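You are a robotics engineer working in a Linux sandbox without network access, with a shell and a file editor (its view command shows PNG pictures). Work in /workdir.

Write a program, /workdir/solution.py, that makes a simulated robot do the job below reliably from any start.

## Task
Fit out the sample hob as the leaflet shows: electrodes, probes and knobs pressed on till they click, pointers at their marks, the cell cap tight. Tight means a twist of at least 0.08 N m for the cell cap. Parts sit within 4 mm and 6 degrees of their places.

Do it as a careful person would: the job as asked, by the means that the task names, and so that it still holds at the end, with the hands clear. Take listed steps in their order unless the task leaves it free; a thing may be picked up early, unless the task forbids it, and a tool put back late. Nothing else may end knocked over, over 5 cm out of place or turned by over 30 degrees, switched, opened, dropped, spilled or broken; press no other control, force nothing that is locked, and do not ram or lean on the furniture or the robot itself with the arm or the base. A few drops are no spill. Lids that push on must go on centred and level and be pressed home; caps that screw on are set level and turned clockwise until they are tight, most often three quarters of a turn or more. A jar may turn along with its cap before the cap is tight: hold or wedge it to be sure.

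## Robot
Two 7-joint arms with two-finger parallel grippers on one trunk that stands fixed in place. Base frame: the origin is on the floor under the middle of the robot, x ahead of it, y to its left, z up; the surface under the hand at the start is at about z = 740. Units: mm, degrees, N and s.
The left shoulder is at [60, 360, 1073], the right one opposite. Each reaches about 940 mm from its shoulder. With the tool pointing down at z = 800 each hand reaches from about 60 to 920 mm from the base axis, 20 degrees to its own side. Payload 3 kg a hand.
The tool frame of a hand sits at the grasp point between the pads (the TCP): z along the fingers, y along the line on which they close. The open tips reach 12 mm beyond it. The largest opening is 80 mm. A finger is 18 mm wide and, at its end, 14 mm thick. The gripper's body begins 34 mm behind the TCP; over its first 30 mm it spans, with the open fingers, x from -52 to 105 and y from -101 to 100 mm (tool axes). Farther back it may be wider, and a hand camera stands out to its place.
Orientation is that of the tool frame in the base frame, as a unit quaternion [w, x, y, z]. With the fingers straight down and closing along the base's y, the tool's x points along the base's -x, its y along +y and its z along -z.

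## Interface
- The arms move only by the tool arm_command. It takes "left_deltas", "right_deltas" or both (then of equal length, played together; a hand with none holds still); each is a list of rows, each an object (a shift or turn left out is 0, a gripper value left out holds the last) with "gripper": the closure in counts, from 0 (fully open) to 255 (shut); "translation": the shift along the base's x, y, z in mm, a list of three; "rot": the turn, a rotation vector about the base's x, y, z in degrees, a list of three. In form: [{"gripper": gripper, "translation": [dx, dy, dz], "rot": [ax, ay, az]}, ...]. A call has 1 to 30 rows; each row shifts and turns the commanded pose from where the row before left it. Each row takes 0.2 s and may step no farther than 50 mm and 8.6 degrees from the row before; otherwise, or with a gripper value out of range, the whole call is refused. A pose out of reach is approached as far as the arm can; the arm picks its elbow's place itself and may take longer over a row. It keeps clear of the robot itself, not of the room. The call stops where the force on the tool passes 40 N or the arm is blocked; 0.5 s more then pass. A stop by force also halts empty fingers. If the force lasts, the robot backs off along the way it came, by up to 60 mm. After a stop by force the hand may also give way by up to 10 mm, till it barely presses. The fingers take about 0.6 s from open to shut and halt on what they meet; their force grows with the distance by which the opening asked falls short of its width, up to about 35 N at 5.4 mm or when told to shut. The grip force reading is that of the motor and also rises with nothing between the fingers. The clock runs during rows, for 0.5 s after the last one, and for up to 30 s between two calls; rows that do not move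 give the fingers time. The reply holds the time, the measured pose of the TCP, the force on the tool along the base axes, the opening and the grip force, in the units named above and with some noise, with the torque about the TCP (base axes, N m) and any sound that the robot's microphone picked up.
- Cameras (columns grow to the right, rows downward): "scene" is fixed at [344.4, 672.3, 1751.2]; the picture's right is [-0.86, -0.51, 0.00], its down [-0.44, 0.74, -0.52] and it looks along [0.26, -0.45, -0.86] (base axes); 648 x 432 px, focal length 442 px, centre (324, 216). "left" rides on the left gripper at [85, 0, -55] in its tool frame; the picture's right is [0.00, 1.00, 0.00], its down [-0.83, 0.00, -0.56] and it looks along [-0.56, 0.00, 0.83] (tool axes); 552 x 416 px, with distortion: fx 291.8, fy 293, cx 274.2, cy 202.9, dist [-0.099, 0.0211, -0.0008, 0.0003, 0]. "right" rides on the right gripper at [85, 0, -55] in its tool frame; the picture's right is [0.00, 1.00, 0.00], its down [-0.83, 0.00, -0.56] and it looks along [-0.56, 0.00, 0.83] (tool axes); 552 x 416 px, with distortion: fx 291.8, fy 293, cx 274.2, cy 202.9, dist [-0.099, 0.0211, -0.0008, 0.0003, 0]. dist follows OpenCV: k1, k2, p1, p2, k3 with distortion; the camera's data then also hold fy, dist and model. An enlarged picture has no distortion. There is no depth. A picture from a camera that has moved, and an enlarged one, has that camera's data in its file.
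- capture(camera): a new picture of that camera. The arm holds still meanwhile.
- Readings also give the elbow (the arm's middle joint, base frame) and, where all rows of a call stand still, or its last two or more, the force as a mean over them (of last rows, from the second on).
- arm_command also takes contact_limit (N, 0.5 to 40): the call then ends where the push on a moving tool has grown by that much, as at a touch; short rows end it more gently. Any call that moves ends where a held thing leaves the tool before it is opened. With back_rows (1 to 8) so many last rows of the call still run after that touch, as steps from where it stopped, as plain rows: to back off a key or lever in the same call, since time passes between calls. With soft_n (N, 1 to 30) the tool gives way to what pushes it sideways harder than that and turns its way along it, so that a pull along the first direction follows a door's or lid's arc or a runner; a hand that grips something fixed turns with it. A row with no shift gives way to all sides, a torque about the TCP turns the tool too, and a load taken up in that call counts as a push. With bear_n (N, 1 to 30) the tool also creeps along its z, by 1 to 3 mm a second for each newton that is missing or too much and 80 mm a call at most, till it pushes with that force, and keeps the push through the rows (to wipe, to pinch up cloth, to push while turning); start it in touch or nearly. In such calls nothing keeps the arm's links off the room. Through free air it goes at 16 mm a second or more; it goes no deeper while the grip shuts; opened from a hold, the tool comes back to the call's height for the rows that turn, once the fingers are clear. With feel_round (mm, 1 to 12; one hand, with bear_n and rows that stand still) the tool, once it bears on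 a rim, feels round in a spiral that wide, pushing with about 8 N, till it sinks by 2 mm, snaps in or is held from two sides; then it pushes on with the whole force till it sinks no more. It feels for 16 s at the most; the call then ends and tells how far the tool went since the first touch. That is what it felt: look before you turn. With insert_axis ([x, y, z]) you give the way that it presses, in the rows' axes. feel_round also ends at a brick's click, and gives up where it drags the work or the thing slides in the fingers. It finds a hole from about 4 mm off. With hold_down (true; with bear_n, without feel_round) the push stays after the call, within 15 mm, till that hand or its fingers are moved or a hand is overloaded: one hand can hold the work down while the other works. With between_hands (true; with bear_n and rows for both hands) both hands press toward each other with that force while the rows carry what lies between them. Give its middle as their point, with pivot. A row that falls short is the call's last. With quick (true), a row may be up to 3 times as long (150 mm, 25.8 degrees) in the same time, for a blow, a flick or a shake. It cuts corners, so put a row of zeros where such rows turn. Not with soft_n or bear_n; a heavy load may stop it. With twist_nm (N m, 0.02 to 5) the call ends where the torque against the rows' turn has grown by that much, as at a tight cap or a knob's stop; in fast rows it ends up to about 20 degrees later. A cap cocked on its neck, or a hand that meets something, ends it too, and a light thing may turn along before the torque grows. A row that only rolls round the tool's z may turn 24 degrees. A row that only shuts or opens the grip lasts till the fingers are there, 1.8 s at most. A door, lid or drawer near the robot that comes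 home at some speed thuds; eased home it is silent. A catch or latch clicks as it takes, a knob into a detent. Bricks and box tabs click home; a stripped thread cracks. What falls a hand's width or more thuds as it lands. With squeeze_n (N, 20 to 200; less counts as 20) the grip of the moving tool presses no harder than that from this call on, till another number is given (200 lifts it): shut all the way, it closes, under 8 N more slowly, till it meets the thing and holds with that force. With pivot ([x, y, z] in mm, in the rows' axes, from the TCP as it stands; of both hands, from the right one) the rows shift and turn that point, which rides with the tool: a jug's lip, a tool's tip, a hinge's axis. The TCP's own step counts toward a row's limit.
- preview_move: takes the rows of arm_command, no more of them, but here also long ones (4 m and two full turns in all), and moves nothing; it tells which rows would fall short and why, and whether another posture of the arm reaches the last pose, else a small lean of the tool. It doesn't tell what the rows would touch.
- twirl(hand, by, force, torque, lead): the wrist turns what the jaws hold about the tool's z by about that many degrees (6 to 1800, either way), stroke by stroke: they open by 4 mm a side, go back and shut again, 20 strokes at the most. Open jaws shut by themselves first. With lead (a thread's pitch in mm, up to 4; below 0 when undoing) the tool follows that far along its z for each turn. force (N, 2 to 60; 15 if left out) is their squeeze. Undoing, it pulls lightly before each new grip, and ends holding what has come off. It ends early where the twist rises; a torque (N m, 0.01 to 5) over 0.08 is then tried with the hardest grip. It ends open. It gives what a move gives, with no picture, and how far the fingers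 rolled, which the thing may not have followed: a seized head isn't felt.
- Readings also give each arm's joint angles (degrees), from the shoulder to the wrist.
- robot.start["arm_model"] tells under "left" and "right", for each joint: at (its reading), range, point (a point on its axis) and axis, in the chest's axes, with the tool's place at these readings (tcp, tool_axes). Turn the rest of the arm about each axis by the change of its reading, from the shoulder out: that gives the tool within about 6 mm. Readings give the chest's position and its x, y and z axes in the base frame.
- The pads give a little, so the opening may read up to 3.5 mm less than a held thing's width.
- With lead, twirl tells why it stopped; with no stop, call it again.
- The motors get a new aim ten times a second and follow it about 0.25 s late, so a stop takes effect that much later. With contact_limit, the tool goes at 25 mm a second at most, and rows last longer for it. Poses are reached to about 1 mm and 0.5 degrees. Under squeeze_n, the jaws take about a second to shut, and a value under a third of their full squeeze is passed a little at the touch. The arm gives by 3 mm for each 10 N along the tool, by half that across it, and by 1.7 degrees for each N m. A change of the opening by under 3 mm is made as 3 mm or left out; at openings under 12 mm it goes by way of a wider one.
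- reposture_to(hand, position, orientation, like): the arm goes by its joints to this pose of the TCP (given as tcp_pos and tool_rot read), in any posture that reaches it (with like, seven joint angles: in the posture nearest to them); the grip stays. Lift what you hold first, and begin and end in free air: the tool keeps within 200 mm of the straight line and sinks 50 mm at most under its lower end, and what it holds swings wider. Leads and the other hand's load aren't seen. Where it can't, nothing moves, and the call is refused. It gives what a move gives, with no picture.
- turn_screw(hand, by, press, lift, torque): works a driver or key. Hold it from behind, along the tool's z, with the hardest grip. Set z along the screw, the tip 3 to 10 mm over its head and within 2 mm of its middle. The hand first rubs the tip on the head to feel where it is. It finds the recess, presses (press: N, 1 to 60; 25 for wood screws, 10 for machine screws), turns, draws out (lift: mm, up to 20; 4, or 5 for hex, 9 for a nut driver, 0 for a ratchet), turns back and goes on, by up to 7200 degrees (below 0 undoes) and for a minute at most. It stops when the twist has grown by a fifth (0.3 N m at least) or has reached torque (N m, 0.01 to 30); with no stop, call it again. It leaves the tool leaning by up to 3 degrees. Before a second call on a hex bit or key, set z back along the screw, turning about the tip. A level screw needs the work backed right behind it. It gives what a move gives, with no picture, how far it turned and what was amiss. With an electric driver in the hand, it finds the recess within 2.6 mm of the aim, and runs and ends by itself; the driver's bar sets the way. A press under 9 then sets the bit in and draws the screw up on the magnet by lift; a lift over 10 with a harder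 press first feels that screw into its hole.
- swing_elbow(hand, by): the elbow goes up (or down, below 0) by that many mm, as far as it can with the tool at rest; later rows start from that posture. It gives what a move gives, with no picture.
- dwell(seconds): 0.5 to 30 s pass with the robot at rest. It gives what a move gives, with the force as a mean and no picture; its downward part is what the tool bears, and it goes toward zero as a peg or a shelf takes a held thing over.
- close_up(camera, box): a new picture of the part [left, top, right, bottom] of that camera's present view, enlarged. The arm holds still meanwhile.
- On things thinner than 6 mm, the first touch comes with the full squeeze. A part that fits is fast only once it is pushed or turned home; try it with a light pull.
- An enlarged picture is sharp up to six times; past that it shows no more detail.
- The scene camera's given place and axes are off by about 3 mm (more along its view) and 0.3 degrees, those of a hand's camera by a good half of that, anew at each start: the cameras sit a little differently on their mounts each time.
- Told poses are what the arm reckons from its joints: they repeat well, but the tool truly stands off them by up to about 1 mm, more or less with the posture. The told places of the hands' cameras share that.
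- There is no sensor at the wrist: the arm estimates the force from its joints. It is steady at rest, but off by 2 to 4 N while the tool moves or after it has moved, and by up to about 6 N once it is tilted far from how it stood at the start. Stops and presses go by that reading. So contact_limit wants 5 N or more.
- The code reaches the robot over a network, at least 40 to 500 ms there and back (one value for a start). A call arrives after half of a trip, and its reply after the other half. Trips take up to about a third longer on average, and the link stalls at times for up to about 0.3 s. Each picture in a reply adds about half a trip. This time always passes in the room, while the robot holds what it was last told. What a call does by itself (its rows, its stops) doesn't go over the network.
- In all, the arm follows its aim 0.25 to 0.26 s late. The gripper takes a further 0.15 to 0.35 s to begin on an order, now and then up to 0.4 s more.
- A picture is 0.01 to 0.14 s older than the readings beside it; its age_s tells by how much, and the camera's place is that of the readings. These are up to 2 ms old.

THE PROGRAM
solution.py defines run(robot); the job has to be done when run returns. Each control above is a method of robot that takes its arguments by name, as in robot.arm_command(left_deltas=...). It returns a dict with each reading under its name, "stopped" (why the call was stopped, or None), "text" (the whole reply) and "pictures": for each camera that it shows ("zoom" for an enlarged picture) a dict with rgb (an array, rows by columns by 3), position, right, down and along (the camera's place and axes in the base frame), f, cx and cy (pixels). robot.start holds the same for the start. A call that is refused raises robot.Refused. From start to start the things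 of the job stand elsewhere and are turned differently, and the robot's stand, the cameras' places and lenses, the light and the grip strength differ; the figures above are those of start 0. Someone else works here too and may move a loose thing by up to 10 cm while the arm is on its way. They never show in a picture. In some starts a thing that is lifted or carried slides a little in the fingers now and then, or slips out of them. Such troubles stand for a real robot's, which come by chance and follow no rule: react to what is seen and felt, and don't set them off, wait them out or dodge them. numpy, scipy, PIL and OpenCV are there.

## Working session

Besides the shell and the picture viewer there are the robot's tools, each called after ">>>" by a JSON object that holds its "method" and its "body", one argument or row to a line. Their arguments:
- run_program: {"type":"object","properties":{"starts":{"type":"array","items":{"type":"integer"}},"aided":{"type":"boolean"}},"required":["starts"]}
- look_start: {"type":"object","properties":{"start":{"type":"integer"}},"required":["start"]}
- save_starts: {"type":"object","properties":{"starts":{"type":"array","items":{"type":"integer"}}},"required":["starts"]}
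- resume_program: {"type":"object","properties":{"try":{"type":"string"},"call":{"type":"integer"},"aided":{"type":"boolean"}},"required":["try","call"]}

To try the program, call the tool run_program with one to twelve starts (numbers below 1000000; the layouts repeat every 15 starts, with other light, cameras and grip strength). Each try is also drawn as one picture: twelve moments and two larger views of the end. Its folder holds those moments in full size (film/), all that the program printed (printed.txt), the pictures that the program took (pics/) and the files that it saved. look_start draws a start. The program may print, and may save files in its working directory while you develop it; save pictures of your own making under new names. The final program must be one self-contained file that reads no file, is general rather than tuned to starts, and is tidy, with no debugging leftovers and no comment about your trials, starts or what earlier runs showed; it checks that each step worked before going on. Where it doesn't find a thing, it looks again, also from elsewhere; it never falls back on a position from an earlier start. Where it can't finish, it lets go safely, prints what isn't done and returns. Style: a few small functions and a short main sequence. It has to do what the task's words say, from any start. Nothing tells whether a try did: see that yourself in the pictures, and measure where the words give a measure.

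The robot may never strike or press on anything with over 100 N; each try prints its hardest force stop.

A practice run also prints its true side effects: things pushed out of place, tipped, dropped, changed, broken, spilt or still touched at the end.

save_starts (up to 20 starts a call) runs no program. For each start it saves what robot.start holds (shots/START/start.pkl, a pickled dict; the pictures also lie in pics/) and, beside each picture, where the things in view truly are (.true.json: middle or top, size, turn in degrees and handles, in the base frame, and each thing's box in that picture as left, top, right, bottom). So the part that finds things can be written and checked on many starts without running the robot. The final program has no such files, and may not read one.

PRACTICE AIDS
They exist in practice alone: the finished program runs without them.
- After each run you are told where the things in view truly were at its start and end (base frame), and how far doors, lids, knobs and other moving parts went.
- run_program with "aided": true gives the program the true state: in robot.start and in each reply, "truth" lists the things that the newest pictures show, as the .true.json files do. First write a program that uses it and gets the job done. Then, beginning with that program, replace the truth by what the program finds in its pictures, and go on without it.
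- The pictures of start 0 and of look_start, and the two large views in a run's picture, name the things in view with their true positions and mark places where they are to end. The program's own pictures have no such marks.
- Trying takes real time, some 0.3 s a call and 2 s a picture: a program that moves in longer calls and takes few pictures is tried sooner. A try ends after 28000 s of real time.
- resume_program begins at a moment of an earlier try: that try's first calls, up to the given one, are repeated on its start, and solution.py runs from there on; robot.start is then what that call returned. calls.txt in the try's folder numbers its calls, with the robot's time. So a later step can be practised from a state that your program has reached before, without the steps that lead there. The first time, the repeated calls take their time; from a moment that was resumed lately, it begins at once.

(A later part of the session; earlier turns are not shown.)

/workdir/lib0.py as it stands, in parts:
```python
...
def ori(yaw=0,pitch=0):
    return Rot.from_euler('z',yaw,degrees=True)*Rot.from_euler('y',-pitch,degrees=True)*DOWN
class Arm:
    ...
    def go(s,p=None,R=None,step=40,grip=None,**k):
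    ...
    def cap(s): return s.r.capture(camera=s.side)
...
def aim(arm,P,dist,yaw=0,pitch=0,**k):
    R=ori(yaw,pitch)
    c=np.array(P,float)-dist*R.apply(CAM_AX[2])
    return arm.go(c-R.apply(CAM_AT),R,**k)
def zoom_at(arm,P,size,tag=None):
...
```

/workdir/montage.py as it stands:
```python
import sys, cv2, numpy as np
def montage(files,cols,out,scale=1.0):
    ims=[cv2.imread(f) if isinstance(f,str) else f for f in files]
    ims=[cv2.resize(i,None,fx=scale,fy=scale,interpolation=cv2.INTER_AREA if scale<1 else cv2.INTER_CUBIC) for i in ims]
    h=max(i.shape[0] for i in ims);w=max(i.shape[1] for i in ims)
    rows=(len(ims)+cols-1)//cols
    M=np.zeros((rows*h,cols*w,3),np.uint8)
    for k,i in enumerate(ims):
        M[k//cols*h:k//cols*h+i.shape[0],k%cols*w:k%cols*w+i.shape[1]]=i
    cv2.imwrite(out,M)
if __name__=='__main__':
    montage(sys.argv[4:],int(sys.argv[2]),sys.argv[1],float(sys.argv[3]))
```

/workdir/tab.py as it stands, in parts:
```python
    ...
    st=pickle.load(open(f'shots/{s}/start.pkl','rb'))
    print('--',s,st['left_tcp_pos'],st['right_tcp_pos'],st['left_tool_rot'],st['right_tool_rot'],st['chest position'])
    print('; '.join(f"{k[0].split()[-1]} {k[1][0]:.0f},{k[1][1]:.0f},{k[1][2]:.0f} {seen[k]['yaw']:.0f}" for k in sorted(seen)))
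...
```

View /workdir/m.png

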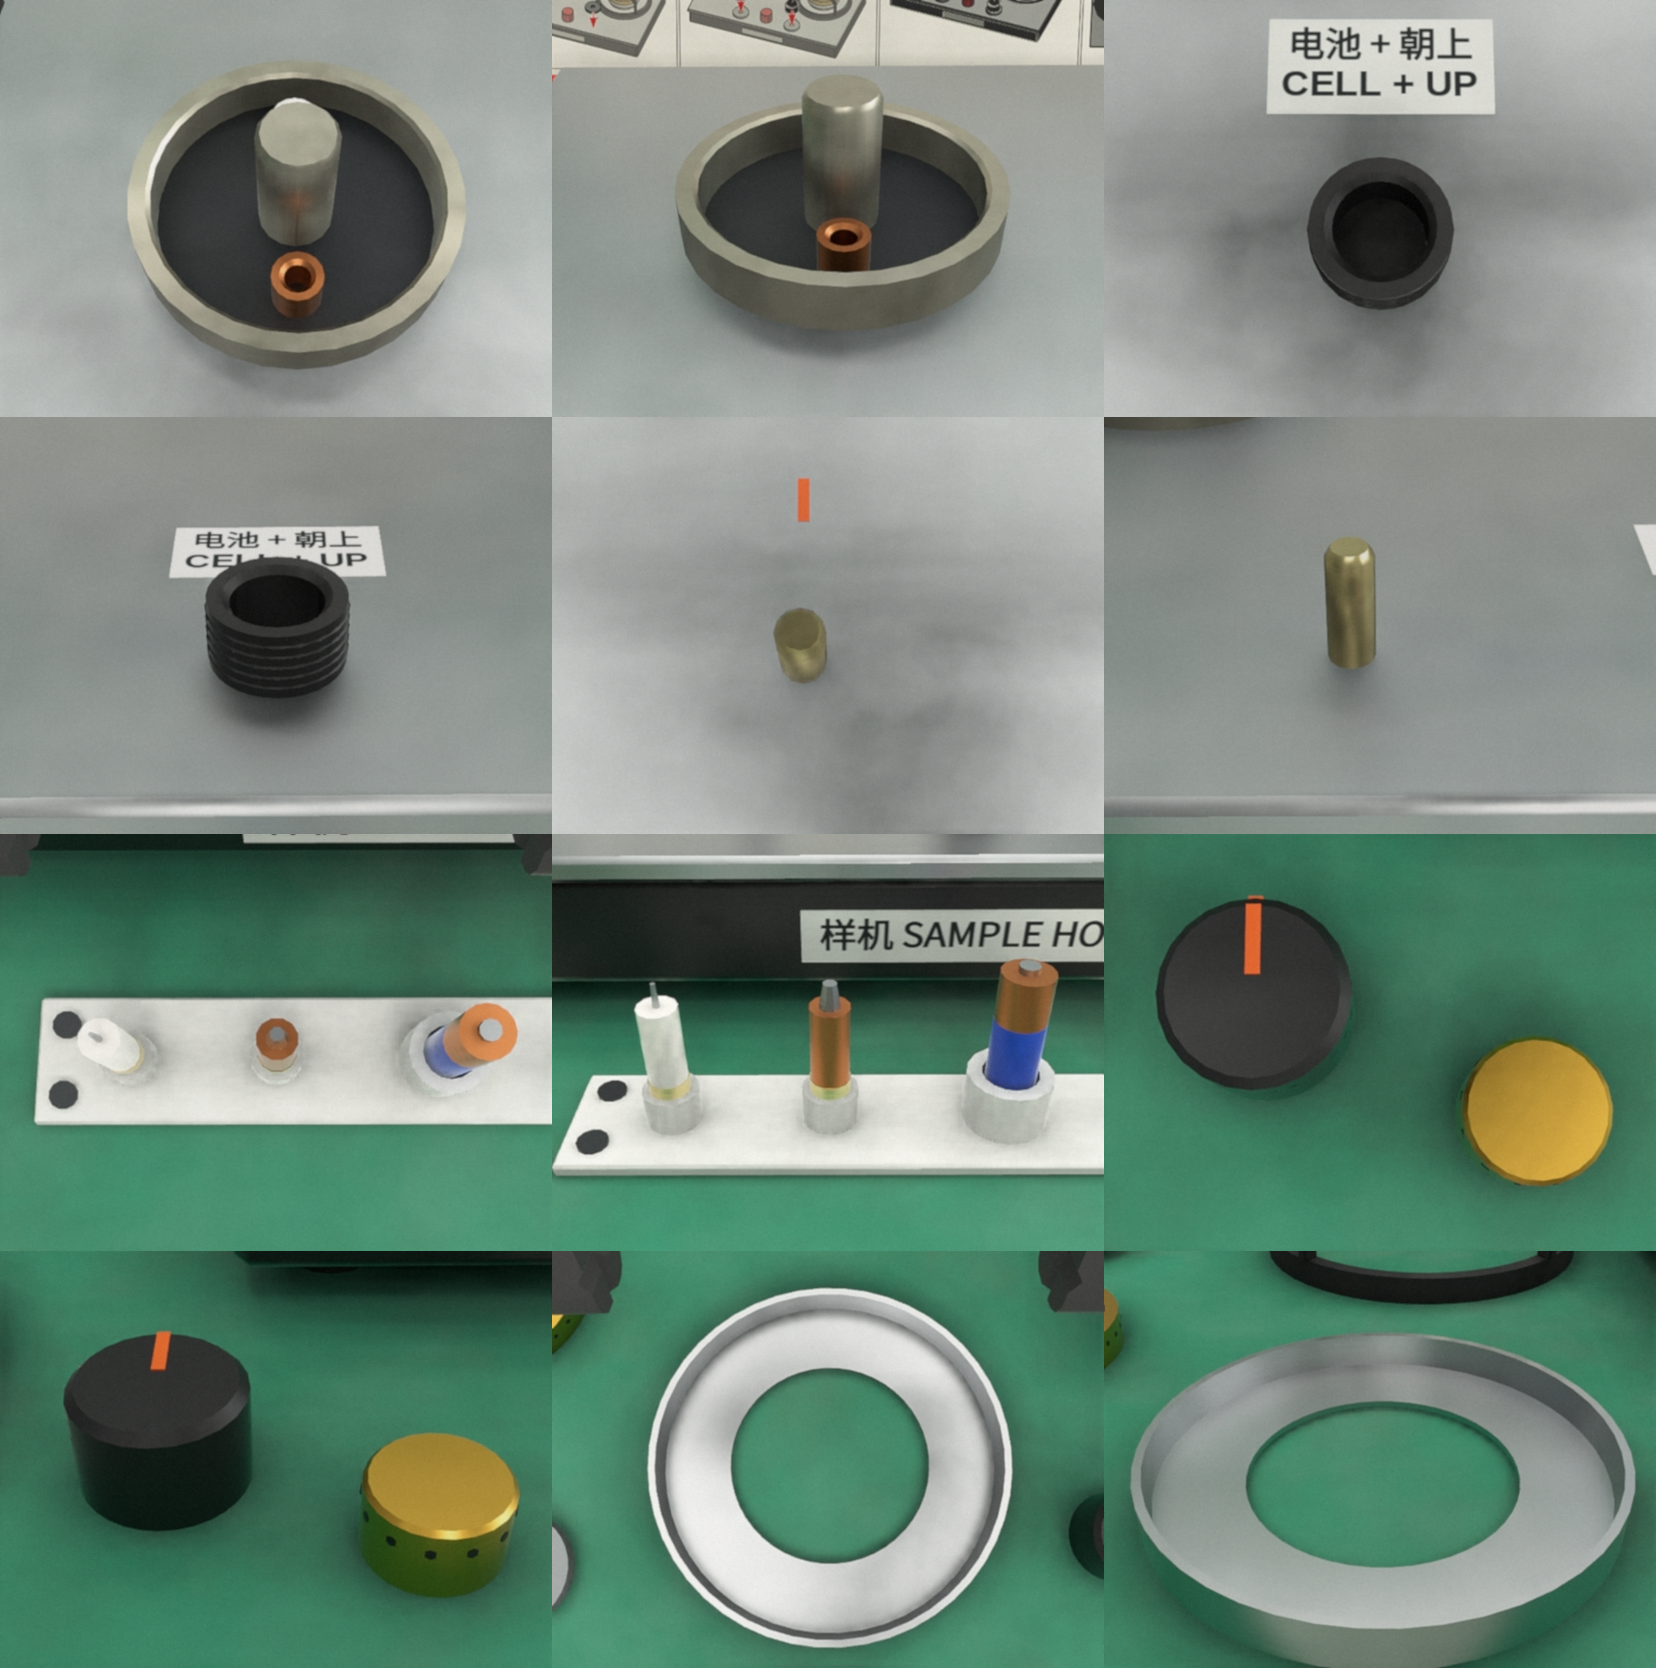

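View /workdir/m2.png

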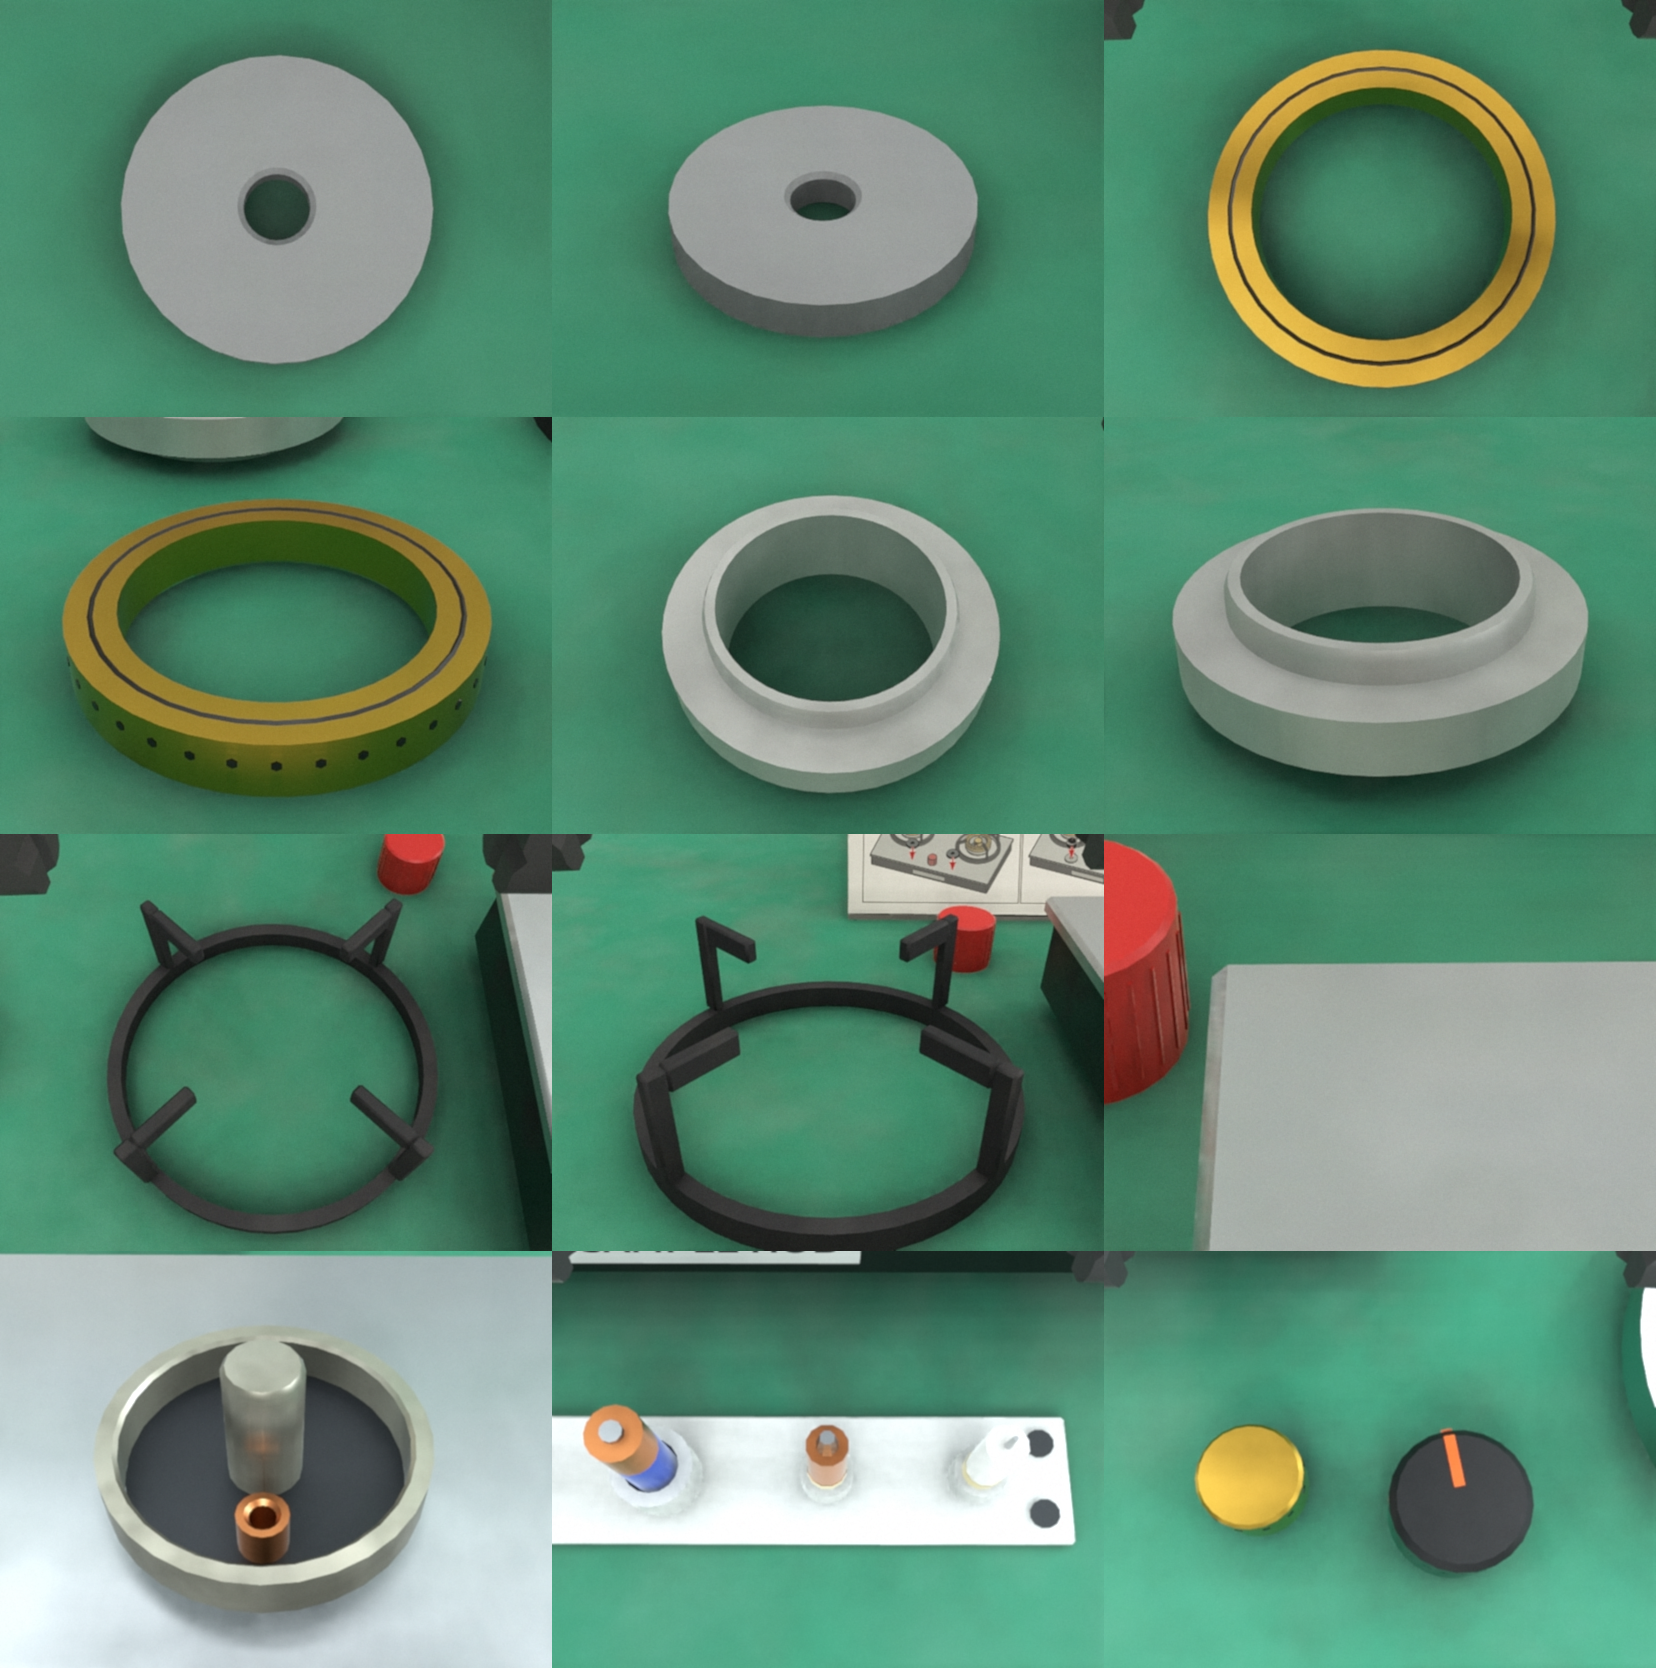

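View /workdir/m3.png

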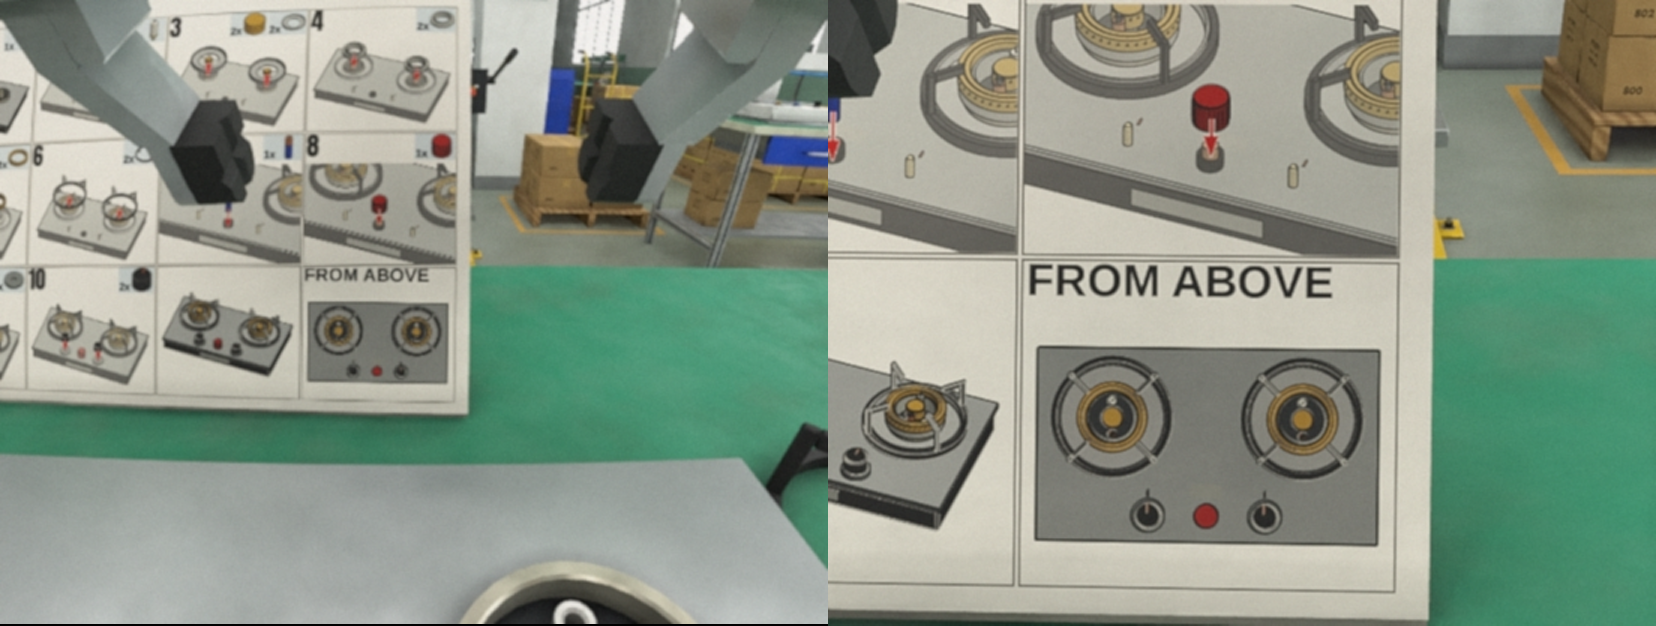

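```bash
cd /workdir; cat lib0.py > solution.py; cat >> solution.py <<'E'
def run(robot):
    L=Arm(robot,'left');R=Arm(robot,'right')
    R.go([550,-400,1050])
    # reach
    L.go([700,360,800],ori(0,0))
    for z in (760,800,860):
      for pitch in (-20,0,10,20,30,40):
        L.go([700,330,900],ori(0,pitch)) if z==760 or True else None
        rows=[{'translation':[50,0,z-900]}]+[{'translation':[10,0,0]}]*29
        print(z,pitch,robot.preview_move(left_deltas=rows)['text'][:420])
    L.go([700,200,1000],ori(0,0))
    k=0
    for yaw in (0,-45,-90,45,90):
        L.go([805,225,900],ori(yaw,0))
        print(L.last['left_joint angles'],L.pos)
        zoom_at(L,[810,225,800],100,f'burner{k}');k+=1
    for yaw,pitch,d in ((0,25,170),(60,10,200),(-60,10,200),(0,0,280)):
        aim(L,[810,225,800],d,yaw,pitch)
        zoom_at(L,[810,225,800],100,f'burner{k}');k+=1
    for k,(yaw,pitch,d) in enumerate(((0,-20,200),(0,20,200),(70,0,200),(-70,0,200))):
        aim(L,[685,130,800],d,yaw,pitch)
        zoom_at(L,[685,130,800],120,f'front{k}')
    L.go([650,100,1150],ori(0,-25))
    pickle.dump(L.cap()['pictures']['left'],open('overview.pkl','wb'))
    L.go([650,430,1150],ori(0,-25))
    pickle.dump(L.cap()['pictures']['left'],open('overviewL.pkl','wb'))
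    for tag,P,size,dist,yaw,pitch in [
      ('redcap',[940,335,755],60,200,0,15),('redcap2',[940,335,755],60,200,-20,35),
      ('crown3',[826,608,753],80,260,0,45),('sup3',[821,422,769],140,300,0,40),('sup4',[821,422,769],180,260,80,-5),
      ('crown4',[826,608,753],100,200,80,-5),]:
        L.go(L.pos+[0,0,60])
        aim(L,P,dist,yaw,pitch)
        print(tag,L.pos)
        zoom_at(L,P,size,tag)
E
```

```text
(no output)
```

>>> {"method": "run_program", "body": {
  "starts": [0],
  "aided": true
}}

```text
start 0: the program ran to its end; ended at 113 s after 87 calls; force stops 1, the hardest at 42 N; side effects: none; picture: runs/006_start0/film.png
truly, at the start (base frame, mm): drip pan middle [618.0, 442.0, 747.0], turned -95.0 degrees; burner crown middle [826.0, 608.0, 753.0], turned -99.0 degrees; flame ring middle [700.0, 588.0, 746.0], turned -80.0 degrees; centre cap middle [567.0, 276.0, 748.0], turned -73.0 degrees; pan support middle [821.0, 422.0, 769.0], turned -89.0 degrees; knob seal middle [577.0, 565.0, 743.0], turned -80.0 degrees; drip pan middle [619.0, -253.0, 747.0], turned -89.0 degrees; burner crown middle [820.0, -385.0, 753.0], turned -118.0 degrees; flame ring middle [687.0, -418.0, 746.0], turned -102.0 degrees; centre cap middle [583.0, -77.0, 748.0], turned -71.0 degrees; pan support middle [865.0, -225.0, 769.0], turned -86.0 degrees; knob seal middle [589.0, -390.0, 743.0], turned -106.0 degrees; igniter cell middle [588.0, 100.0, 769.0], turned -90.0 degrees; burner electrode middle [588.0, 195.0, 767.0], turned -90.0 degrees; flame probe middle [588.0, 150.0, 767.0], turned -90.0 degrees; pointer knob middle [588.0, 328.0, 751.0], turned -90.0 degrees
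truly, at the end (base frame, mm): drip pan middle [618.0, 442.0, 747.0], turned -95.0 degrees; burner crown middle [826.0, 608.0, 753.0], turned -99.0 degrees; flame ring middle [700.0, 588.0, 746.0], turned -80.0 degrees; centre cap middle [567.0, 276.0, 748.0], turned -73.0 degrees; pan support middle [821.0, 422.0, 769.0], turned -89.0 degrees; knob seal middle [577.0, 565.0, 743.0], turned -80.0 degrees; drip pan middle [619.0, -253.0, 747.0], turned -89.0 degrees; burner crown middle [820.0, -385.0, 753.0], turned -118.0 degrees; flame ring middle [687.0, -418.0, 746.0], turned -102.0 degrees; centre cap middle [583.0, -77.0, 748.0], turned -71.0 degrees; pan support middle [865.0, -225.0, 769.0], turned -86.0 degrees; knob seal middle [589.0, -390.0, 743.0], turned -106.0 degrees; igniter cell middle [588.0, 100.0, 769.0], turned -90.0 degrees; burner electrode middle [588.0, 195.0, 767.0], turned -90.0 degrees; flame probe middle [588.0, 150.0, 767.0], turned -90.0 degrees; pointer knob middle [588.0, 328.0, 751.0], turned -90.0 degrees
 left hand would fall short: row 16, 17, 18, 19, 20, 21, 22, 23, 24, 25, 26, 27, 28, 29, 30 (row 16: the arm is stretched; short by 3.0 mm and 0.0 degrees; no clear posture reaches the last pose from here)
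800 20 left hand would fall short: row 19, 20, 21, 22, 23, 24, 25, 26, 27, 28, 29, 30 (row 19: the arm is stretched; short by 6.0 mm and 0.0 degrees; no clear posture reaches the last pose from here)
800 30 left hand would fall short: row 21, 22, 23, 24, 25, 26, 27, 28, 29, 30 (row 21: the arm is stretched; short by 5.0 mm and 0.0 degrees; no clear posture reaches the last pose from here)
800 40 left hand would fall short: row 23, 24, 25, 26, 27, 28, 29, 30 (row 23: the arm is stretched; short by 11.0 mm and 0.0 degrees; no clear posture reaches the last pose from here)
860 -20 left hand would fall short: row 6, 7, 8, 9, 10, 11, 12, 13, 14, 15, 16, 17, 18, 19, 20, 21, 22, 23, 24, 25, 26, 27, 28, 29, 30 (row 6: the arm is stretched; short by 8.0 mm and 0.0 degrees; no clear posture reaches the last pose from here)
860 0 left hand would fall short: row 13, 14, 15, 16, 17, 18, 19, 20, 21, 22, 23, 24, 25, 26, 27, 28, 29, 30 (row 13: the arm is stretched; short by 3.0 mm and 0.0 degrees; no clear posture reaches the last pose from here)
860 10 left hand would fall short: row 17, 18, 19, 20, 21, 22, 23, 24, 25, 26, 27, 28, 29, 30 (row 17: the arm is stretched; short by 9.0 mm and 0.0 degrees; no clear posture reaches the last pose from here)
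860 20 left hand would fall short: row 20, 21, 22, 23, 24, 25, 26, 27, 28, 29, 30 (row 20: the arm is stretched; short by 10.0 mm and 0.0 degrees; no clear posture reaches the last pose from here)
860 30 left hand would fall short: row 22, 23, 24, 25, 26, 27, 28, 29, 30 (row 22: the arm is stretched; short by 6.0 mm and 0.0 degrees; no clear posture reaches the last pose from here)
860 40 left hand would fall short: row 24, 25, 26, 27, 28, 29, 30 (row 24: the arm is stretched; short by 9.0 mm and 0.0 degrees; no clear posture reaches the last pose from here)
[12.3, 48.9, -2.9, 69.7, 2.3, 61.5, 9.1] [804.7 224.6 900.6]
[7.0, 49.0, 4.9, 69.7, -4.2, 61.4, -32.7] [804.7 225.5 900. ]
[2.0, 49.8, 12.6, 69.3, -11.0, 62.2, -74.8] [804.5 223.7 899.6]
[17.1, 49.2, -10.1, 69.9, 8.3, 61.5, 51.9] [804.4 225.8 900.5]
[21.6, 50.4, -17.2, 69.3, 14.7, 62.4, 93.5] [805.  225.5 899.3]
redcap [884.2 334.3 854.3]
redcap2 [859.3 364.  831. ]
crown3 [669.8 608.2 823.1]
sup3 [631.8 423.3 862.5]
sup4 [812.9 375.4 932.8]
crown4 [823.3 587.5 866.4]
```

```bash
cd /workdir; cat runs/006_start0/printed.txt | cut -c1-330| head -50; python3 - <<'E'
import cv2,glob
from montage import montage
fs=sorted(glob.glob('runs/006_start0/pics/*.png'))[3:]
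print(len(fs))
montage([cv2.imread(f)[::-1,::-1] for f in fs[:3]+fs[-9:]],3,'m.png',0.9)
E
```

```text
stopped stopped in row 9 (left hand): the force on the tool passed its limit at 42 N (the readings are from after the stop); the commanded pose is now the measured one
760 -20 left hand would fall short: row 5, 6, 7, 8, 9, 10, 11, 12, 13, 14, 15, 16, 17, 18, 19, 20, 21, 22, 23, 24, 25, 26, 27, 28, 29, 30 (row 5: the arm is stretched; short by 4.0 mm and 0.0 degrees; no clear posture reaches the last pose from here)
760 0 left hand would fall short: row 13, 14, 15, 16, 17, 18, 19, 20, 21, 22, 23, 24, 25, 26, 27, 28, 29, 30 (row 13: the arm is stretched; short by 11.0 mm and 0.0 degrees; no clear posture reaches the last pose from here)
760 10 left hand would fall short: row 16, 17, 18, 19, 20, 21, 22, 23, 24, 25, 26, 27, 28, 29, 30 (row 16: the arm is stretched; short by 9.0 mm and 0.0 degrees; no clear posture reaches the last pose from here)
760 20 left hand would fall short: row 18, 19, 20, 21, 22, 23, 24, 25, 26, 27, 28, 29, 30 (row 18: the arm is stretched; short by 5.0 mm and 0.0 degrees; no clear posture reaches the last pose from here)
760 30 left hand would fall short: row 20, 21, 22, 23, 24, 25, 26, 27, 28, 29, 30 (row 20: the arm is stretched; short by 4.0 mm and 0.0 degrees; no clear posture reaches the last pose from here)
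760 40 left hand would fall short: row 21, 22, 23, 24, 25, 26, 27, 28, 29, 30 (row 21: the arm is stretched; short by 3.0 mm and 0.0 degrees; no clear posture reaches the last pose from here)
800 -20 left hand would fall short: row 6, 7, 8, 9, 10, 11, 12, 13, 14, 15, 16, 17, 18, 19, 20, 21, 22, 23, 24, 25, 26, 27, 28, 29, 30 (row 6: the arm is stretched; short by 10.0 mm and 0.0 degrees; no clear posture reaches the last pose from here)
800 0 left hand would fall short: row 13, 14, 15, 16, 17, 18, 19, 20, 21, 22, 23, 24, 25, 26, 27, 28, 29, 30 (row 13: the arm is stretched; short by 6.0 mm and 0.0 degrees; no clear posture reaches the last pose from here)
800 10 left hand would fall short: row 16, 17, 18, 19, 20, 21, 22, 23, 24, 25, 26, 27, 28, 29, 30 (row 16: the arm is stretched; short by 3.0 mm and 0.0 degrees; no clear posture reaches the last pose from here)
800 20 left hand would fall short: row 19, 20, 21, 22, 23, 24, 25, 26, 27, 28, 29, 30 (row 19: the arm is stretched; short by 6.0 mm and 0.0 degrees; no clear posture reaches the last pose from here)
800 30 left hand would fall short: row 21, 22, 23, 24, 25, 26, 27, 28, 29, 30 (row 21: the arm is stretched; short by 5.0 mm and 0.0 degrees; no clear posture reaches the last pose from here)
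800 40 left hand would fall short: row 23, 24, 25, 26, 27, 28, 29, 30 (row 23: the arm is stretched; short by 11.0 mm and 0.0 degrees; no clear posture reaches the last pose from here)
860 -20 left hand would fall short: row 6, 7, 8, 9, 10, 11, 12, 13, 14, 15, 16, 17, 18, 19, 20, 21, 22, 23, 24, 25, 26, 27, 28, 29, 30 (row 6: the arm is stretched; short by 8.0 mm and 0.0 degrees; no clear posture reaches the last pose from here)
860 0 left hand would fall short: row 13, 14, 15, 16, 17, 18, 19, 20, 21, 22, 23, 24, 25, 26, 27, 28, 29, 30 (row 13: the arm is stretched; short by 3.0 mm and 0.0 degrees; no clear posture reaches the last pose from here)
860 10 left hand would fall short: row 17, 18, 19, 20, 21, 22, 23, 24, 25, 26, 27, 28, 29, 30 (row 17: the arm is stretched; short by 9.0 mm and 0.0 degrees; no clear posture reaches the last pose from here)
860 20 left hand would fall short: row 20, 21, 22, 23, 24, 25, 26, 27, 28, 29, 30 (row 20: the arm is stretched; short by 10.0 mm and 0.0 degrees; no clear posture reaches the last pose from here)
860 30 left hand would fall short: row 22, 23, 24, 25, 26, 27, 28, 29, 30 (row 22: the arm is stretched; short by 6.0 mm and 0.0 degrees; no clear posture reaches the last pose from here)
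860 40 left hand would fall short: row 24, 25, 26, 27, 28, 29, 30 (row 24: the arm is stretched; short by 9.0 mm and 0.0 degrees; no clear posture reaches the last pose from here)
[12.3, 48.9, -2.9, 69.7, 2.3, 61.5, 9.1] [804.7 224.6 900.6]
[7.0, 49.0, 4.9, 69.7, -4.2, 61.4, -32.7] [804.7 225.5 900. ]
[2.0, 49.8, 12.6, 69.3, -11.0, 62.2, -74.8] [804.5 223.7 899.6]
[17.1, 49.2, -10.1, 69.9, 8.3, 61.5, 51.9] [804.4 225.8 900.5]
[21.6, 50.4, -17.2, 69.3, 14.7, 62.4, 93.5] [805.  225.5 899.3]
redcap [884.2 334.3 854.3]
redcap2 [859.3 364.  831. ]
crown3 [669.8 608.2 823.1]
sup3 [631.8 423.3 862.5]
sup4 [812.9 375.4 932.8]
crown4 [823.3 587.5 866.4]
21
```

View /workdir/m.png

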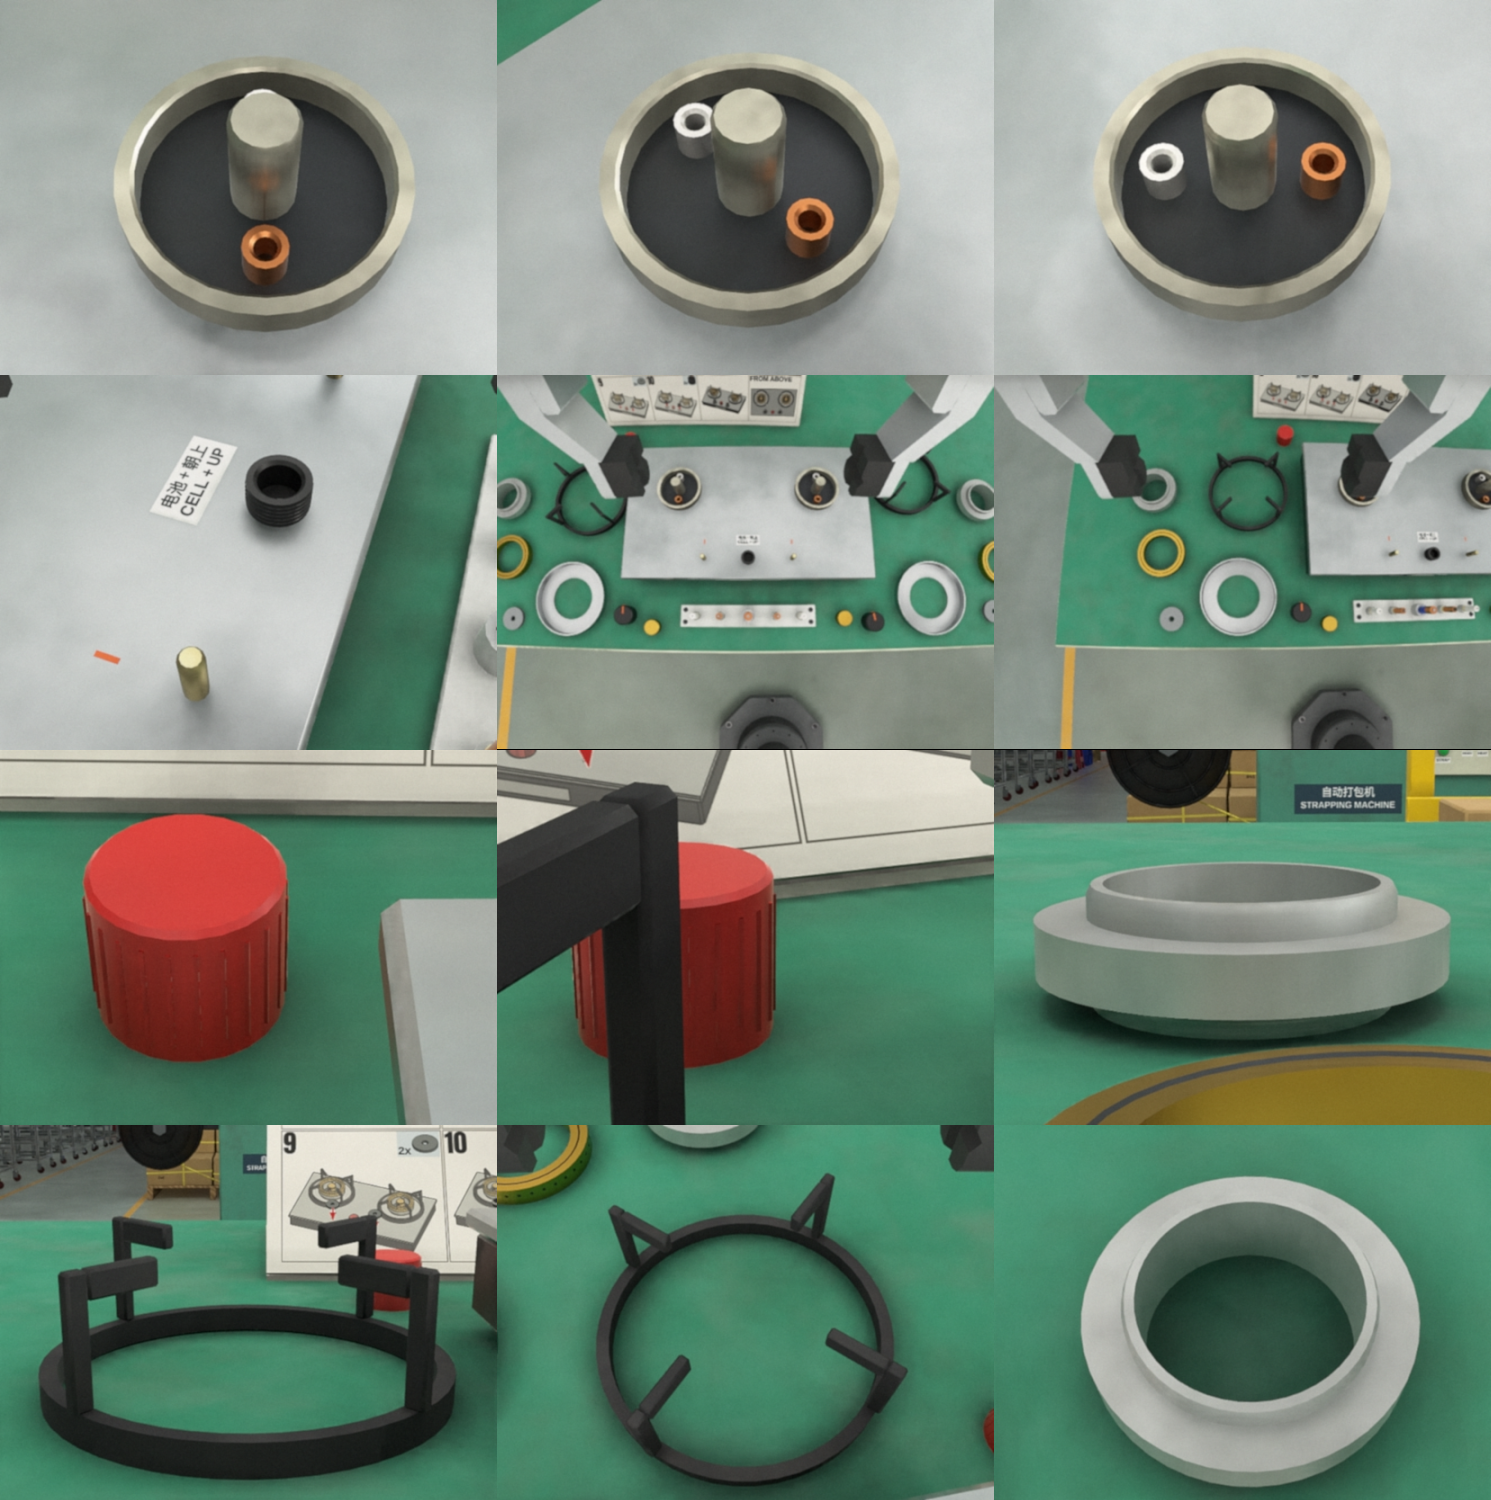

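```bash
cd /workdir; cat > meas.py <<'E'
import numpy as np, cv2, pickle
from scipy.spatial.transform import Rotation as Rot
from scipy.optimize import least_squares
from scipy.ndimage import map_coordinates
class View:
    def __init__(s,pic,mount=np.zeros(6)):
        s.pic=pic; s.img=np.asarray(pic['rgb'],np.float32)
        U,_,Vt=np.linalg.svd(np.array([pic['right'],pic['down'],pic['along']],float)); s.R0=U@Vt
        s.c0=np.array(pic['position'],float); s.f=np.array([pic['f'],pic.get('fy',pic['f'])]); s.pp=np.array([pic['cx'],pic['cy']])
        s.dist=np.array(pic.get('dist',[0]*5),float); s.set(mount)
        s.sm=cv2.GaussianBlur(s.img,(0,0),1.0)
    def set(s,m):
        s.R=Rot.from_rotvec(np.radians(m[3:])).as_matrix()@s.R0; s.c=s.c0+s.R0.T@m[:3]; return s
    def project(s,P):
        q=(np.asarray(P,float)-s.c)@s.R.T; x=q[...,0]/q[...,2];y=q[...,1]/q[...,2]
        k1,k2,p1,p2,k3=s.dist; r2=x*x+y*y; g=1+r2*(k1+r2*(k2+r2*k3))
        return np.stack([x*g+2*p1*x*y+p2*(r2+2*x*x),y*g+p1*(r2+2*y*y)+2*p2*x*y],-1)*s.f+s.pp-HALF
    def ray(s,uv):
        K=np.array([[s.f[0],0,s.pp[0]-HALF],[0,s.f[1],s.pp[1]-HALF],[0,0,1]])
        q=cv2.undistortPoints(np.array(uv,float).reshape(-1,1,2),K,s.dist).reshape(-1,2)
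        return np.c_[q,np.ones(len(q))]@s.R
    def onz(s,uv,z):
        d=s.ray(uv); return s.c+d*((z-s.c[2])/d[:,2:3])
    def ortho(s,c,half,res):
        hx,hy=np.broadcast_to(half,2)
        X,Y=np.meshgrid(c[0]-np.arange(-hx,hx+1e-6,res),c[1]-np.arange(-hy,hy+1e-6,res),indexing='ij')
        uv=s.project(np.stack([X,Y,np.full_like(X,c[2])],-1)).astype(np.float32)
        return cv2.remap(s.img,uv[...,0],uv[...,1],cv2.INTER_LINEAR)
HALF=0.5
def load(tag,run,m=np.zeros(6)): return View(pickle.load(open(f'runs/{run}/{tag}.pkl','rb')),m)
def tri(views,uvs):
    A=0;b=0
    for v,uv in zip(views,uvs):
        d=v.ray([uv])[0];d/=np.linalg.norm(d);M=np.eye(3)-np.outer(d,d);A=A+M;b=b+M@v.c
    return np.linalg.solve(A,b)
def circ(c,r,a):
    return np.asarray(c,float)+r*np.stack([np.cos(a),np.sin(a),0*a],-1)
def angles(v,c,side,n=72):
    a0=np.arctan2(v.c[1]-c[1],v.c[0]-c[0])
    if side=='all': return np.linspace(0,2*np.pi,n,endpoint=False)
    if side=='near': return a0+np.linspace(-1.2,1.2,n//2)
    if side=='far': return a0+np.pi+np.linspace(-1.2,1.2,n//2)
    if side=='farw': return a0+np.pi+np.linspace(-1.7,1.7,n//2)
def edges(v,c,r,a,wmm):
    uv=v.project(circ(c,r,a)); t=v.project(circ(c,r,a+1e-3))-uv; t/=np.linalg.norm(t,axis=1)[:,None]; n=t[:,::-1]*[1,-1]
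    w=max(2,wmm*v.f[0]/np.linalg.norm(v.c-c)); o=np.arange(-w,w+.01,.25)
    g=uv[:,None]+o[None,:,None]*n[:,None]
    pr=np.stack([map_coordinates(v.sm[...,k],[g[...,1],g[...,0]],order=1,mode='nearest') for k in range(3)],-1)
    d=np.linalg.norm(np.gradient(pr,axis=1),axis=2)*4; k=d.argmax(1); st=d.max(1)
    ok=(k>0)&(k<len(o)-1)&(st>2.5)&(uv.min(1)>3)&(uv[:,0]<v.img.shape[1]-3)&(uv[:,1]<v.img.shape[0]-3)
    return a[ok],(uv+o[k][:,None]*n)[ok],n[ok]
def fit(views,model,p0,ws=(1.2,.8,.5,.5),mount=None,fitmount=False,prior=None):
    """model(p)-> list of (centre,r,side)"""
    p=np.array(p0,float); m=np.zeros(6) if mount is None else mount.copy()
    for w in ws:
        E=[]
        for v in views:
            v.set(m)
            for i,(c,r,side) in enumerate(model(p)):
                E.append((v,i)+edges(v,np.array(c),r,angles(v,c,side),w))
        def res(x):
            mm=x[len(p):] if fitmount else m
            for v in views: v.set(mm)
            M=model(x[:len(p)])
            out=[((v.project(circ(M[i][0],M[i][1],a))-e)*n).sum(1) for v,i,a,e,n in E]
            if fitmount: out.append(mm/[2,2,2,.2,.2,.2]*2)
            out.append((x[:len(p)]-p0)*.02)
            return np.concatenate(out)
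        r=least_squares(res,np.r_[p,m] if fitmount else p,loss='cauchy',f_scale=.7)
        p=r.x[:len(p)]
        if fitmount: m=r.x[len(p):]
    for v in views: v.set(m)
    print('median res',np.median(abs(r.fun)).round(2),len(r.fun))
    return p,m
def draw(v,circles,scale=2):
    im=cv2.resize(v.img[...,::-1].astype(np.uint8),None,fx=scale,fy=scale,interpolation=cv2.INTER_CUBIC)
    for c,r,side in circles:
        for u in (v.project(circ(c,r,angles(v,c,side,120)))+.5)*scale-.5:
            cv2.circle(im,(int(round(u[0])),int(round(u[1]))),1,(0,0,255),-1)
    return im[::-1,::-1]
E
cat > m1.py <<'E'
from meas import *
V=[load(f'burner{k}','006_start0') for k in range(9)]
def px(x,y,col,row): return (551-(x-497*col)/.9,415-(y-374*row)/.9)
for name,pts in dict(cu=[(265,245),(810,217),(1323,159)],post=[(266,115),(748,112),(1240,110)]).items():
    print(name,tri(V[:3],[px(*p,i,0) for i,p in enumerate(pts)]))
print('wh',tri(V[1:3],[px(693,122,1,0),px(1161,161,2,0)]))
print(V[0].onz([px(114,188,0,0),px(415,188,0,0),px(133,188,0,0),px(396,188,0,0)],808))
print(V[0].pic.keys(),V[0].f,V[0].pp)
import glob
for s in range(15):
    st=pickle.load(open(f'shots/{s}/start.pkl','rb'))
    for h in('left','right'):
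        p=st['pictures'][h];w,x,y,z=st[h+'_tool_rot'];R=Rot.from_quat([x,y,z,w]).inv()
        if h=='left' or s<2: print(s,R.apply(np.array(p['position'])-st[h+'_tcp_pos']).round(1),R.apply(p['along']).round(3),p['f'],p['cx'],p['cy'],p['dist'],p['rgb'].shape,p['rgb'].mean((0,1)).round())
E
python3 m1.py
```

```text
cu [788.65173224 221.37562251 807.68972402]
post [810.58120961 221.43583653 831.40169046]
wh [832.1129726  222.15659442 807.39509885]
[[804.75788568 260.38383136 808.        ]
 [804.33987068 182.20218138 808.        ]
 [804.73145223 255.43996454 808.        ]
 [804.36620997 187.12843785 808.        ]]
dict_keys(['position', 'right', 'down', 'along', 'f', 'cx', 'cy', 'age_s', 'rgb']) [728. 728.] [276.  261.9]
0 [ 85.1   0.1 -55.1] [-0.563 -0.002  0.826] 291.8 274.2 202.9 [-0.099   0.0211 -0.0008  0.0003  0.    ] (416, 552, 3) [123. 145. 129.]
0 [ 84.   -1.5 -55.4] [-0.563 -0.     0.827] 291.8 274.2 202.9 [-0.099   0.0211 -0.0008  0.0003  0.    ] (416, 552, 3) [132. 169. 153.]
1 [ 84.8   0.  -55.5] [-0.563  0.     0.827] 291.8 274.2 202.9 [-0.099   0.0211 -0.0008  0.0003  0.    ] (416, 552, 3) [130. 156. 134.]
1 [ 85.1  -1.  -55.1] [-0.562 -0.     0.827] 291.8 274.2 202.9 [-0.099   0.0211 -0.0008  0.0003  0.    ] (416, 552, 3) [114. 141. 120.]
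2 [ 85.4   0.4 -55.6] [-0.564  0.     0.826] 291.8 274.2 202.9 [-0.099   0.0211 -0.0008  0.0003  0.    ] (416, 552, 3) [154. 183. 157.]
3 [ 85.4   0.1 -55.3] [-0.561  0.     0.828] 291.8 274.2 202.9 [-0.099   0.0211 -0.0008  0.0003  0.    ] (416, 552, 3) [113. 145. 138.]
4 [ 85.3  -0.2 -55.3] [-0.563 -0.002  0.827] 291.8 274.2 202.9 [-0.099   0.0211 -0.0008  0.0003  0.    ] (416, 552, 3) [ 96. 122. 113.]
5 [ 84.9  -0.  -55.2] [-0.563  0.     0.826] 291.8 274.2 202.9 [-0.099   0.0211 -0.0008  0.0003  0.    ] (416, 552, 3) [136. 166. 144.]
6 [ 85.1   0.1 -55.2] [-0.561 -0.001  0.828] 291.8 274.2 202.9 [-0.099   0.0211 -0.0008  0.0003  0.    ] (416, 552, 3) [ 94. 113.  99.]
7 [ 85.3   0.2 -55.3] [-0.562 -0.002  0.827] 291.8 274.2 202.9 [-0.099   0.0211 -0.0008  0.0003  0.    ] (416, 552, 3) [122. 138. 112.]
8 [ 85.1   0.4 -55.4] [-0.562 -0.     0.827] 291.8 274.2 202.9 [-0.099   0.0211 -0.0008  0.0003  0.    ] (416, 552, 3) [116. 143. 126.]
9 [ 84.8  -0.4 -55.1] [-0.563  0.001  0.827] 291.8 274.2 202.9 [-0.099   0.0211 -0.0008  0.0003  0.    ] (416, 552, 3) [152. 182. 157.]
10 [ 85.   0. -55.] [-0.562  0.     0.827] 291.8 274.2 202.9 [-0.099   0.0211 -0.0008  0.0003  0.    ] (416, 552, 3) [127. 150. 131.]
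11 [ 84.8  -0.1 -55.3] [-0.562 -0.001  0.828] 291.8 274.2 202.9 [-0.099   0.0211 -0.0008  0.0003  0.    ] (416, 552, 3) [120. 140. 119.]
12 [ 85.1   0.1 -55.3] [-0.562  0.     0.827] 291.8 274.2 202.9 [-0.099   0.0211 -0.0008  0.0003  0.    ] (416, 552, 3) [105. 124. 113.]
13 [ 85.    0.1 -55.6] [-0.562  0.     0.827] 291.8 274.2 202.9 [-0.099   0.0211 -0.0008  0.0003  0.    ] (416, 552, 3) [76. 96. 86.]
14 [ 85.1   0.  -54.9] [-0.563 -0.     0.826] 291.8 274.2 202.9 [-0.099   0.0211 -0.0008  0.0003  0.    ] (416, 552, 3) [122. 143. 124.]
```

```bash
cd /workdir; cat > m2.py <<'E'
from meas import *
from montage import montage
import meas,sys
V=[load(f'burner{k}','006_start0') for k in range(9)]
def model(p):
    x,y,zs,rs,d,zp,rp,zf,rf,zo,ro,zi,ri,rh,zh=p
    return [((x-d,y,zs),rs,'farw'),((x+d,y,zs),rs,'farw'),((x,y,zf),rf,'far'),((x,y,zi),ri,'near'),((x,y,zo),ro,'farw'),((x-d,y,zh),rh,'all'),((x,y,zp),rp,'farw')]
p0=[810.5,221.8,807.5,6,21.8,831.4,8,797,33,806,38.5,807,33.5,3,806.5]
for H in (0,.5):
  meas.HALF=H
  p,m=fit(V,model,p0,ws=(2,1.5,1,.8,.6,.5,.5),fitmount=True)
  print(p.round(2),m.round(2))
montage([draw(v,model(p),2)[100:750,200:900] for v in (V[1],V[2],V[5],V[4])],2,'m.png')
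E
python3 m2.py
```

```text
median res 0.37 2345
[810.54 221.68 809.79   5.83  21.53 832.74   8.07 798.92  33.77 809.56
  33.86 810.82  34.8    3.08 808.37] [ 0.01  1.27  0.78 -0.05 -0.1  -0.14]
median res 0.37 2343
[810.55 221.68 809.76   5.83  21.53 832.71   8.06 798.95  33.75 809.56
  33.85 810.78  34.81   3.08 808.33] [-0.09  1.13  0.81 -0.05 -0.1  -0.13]
```

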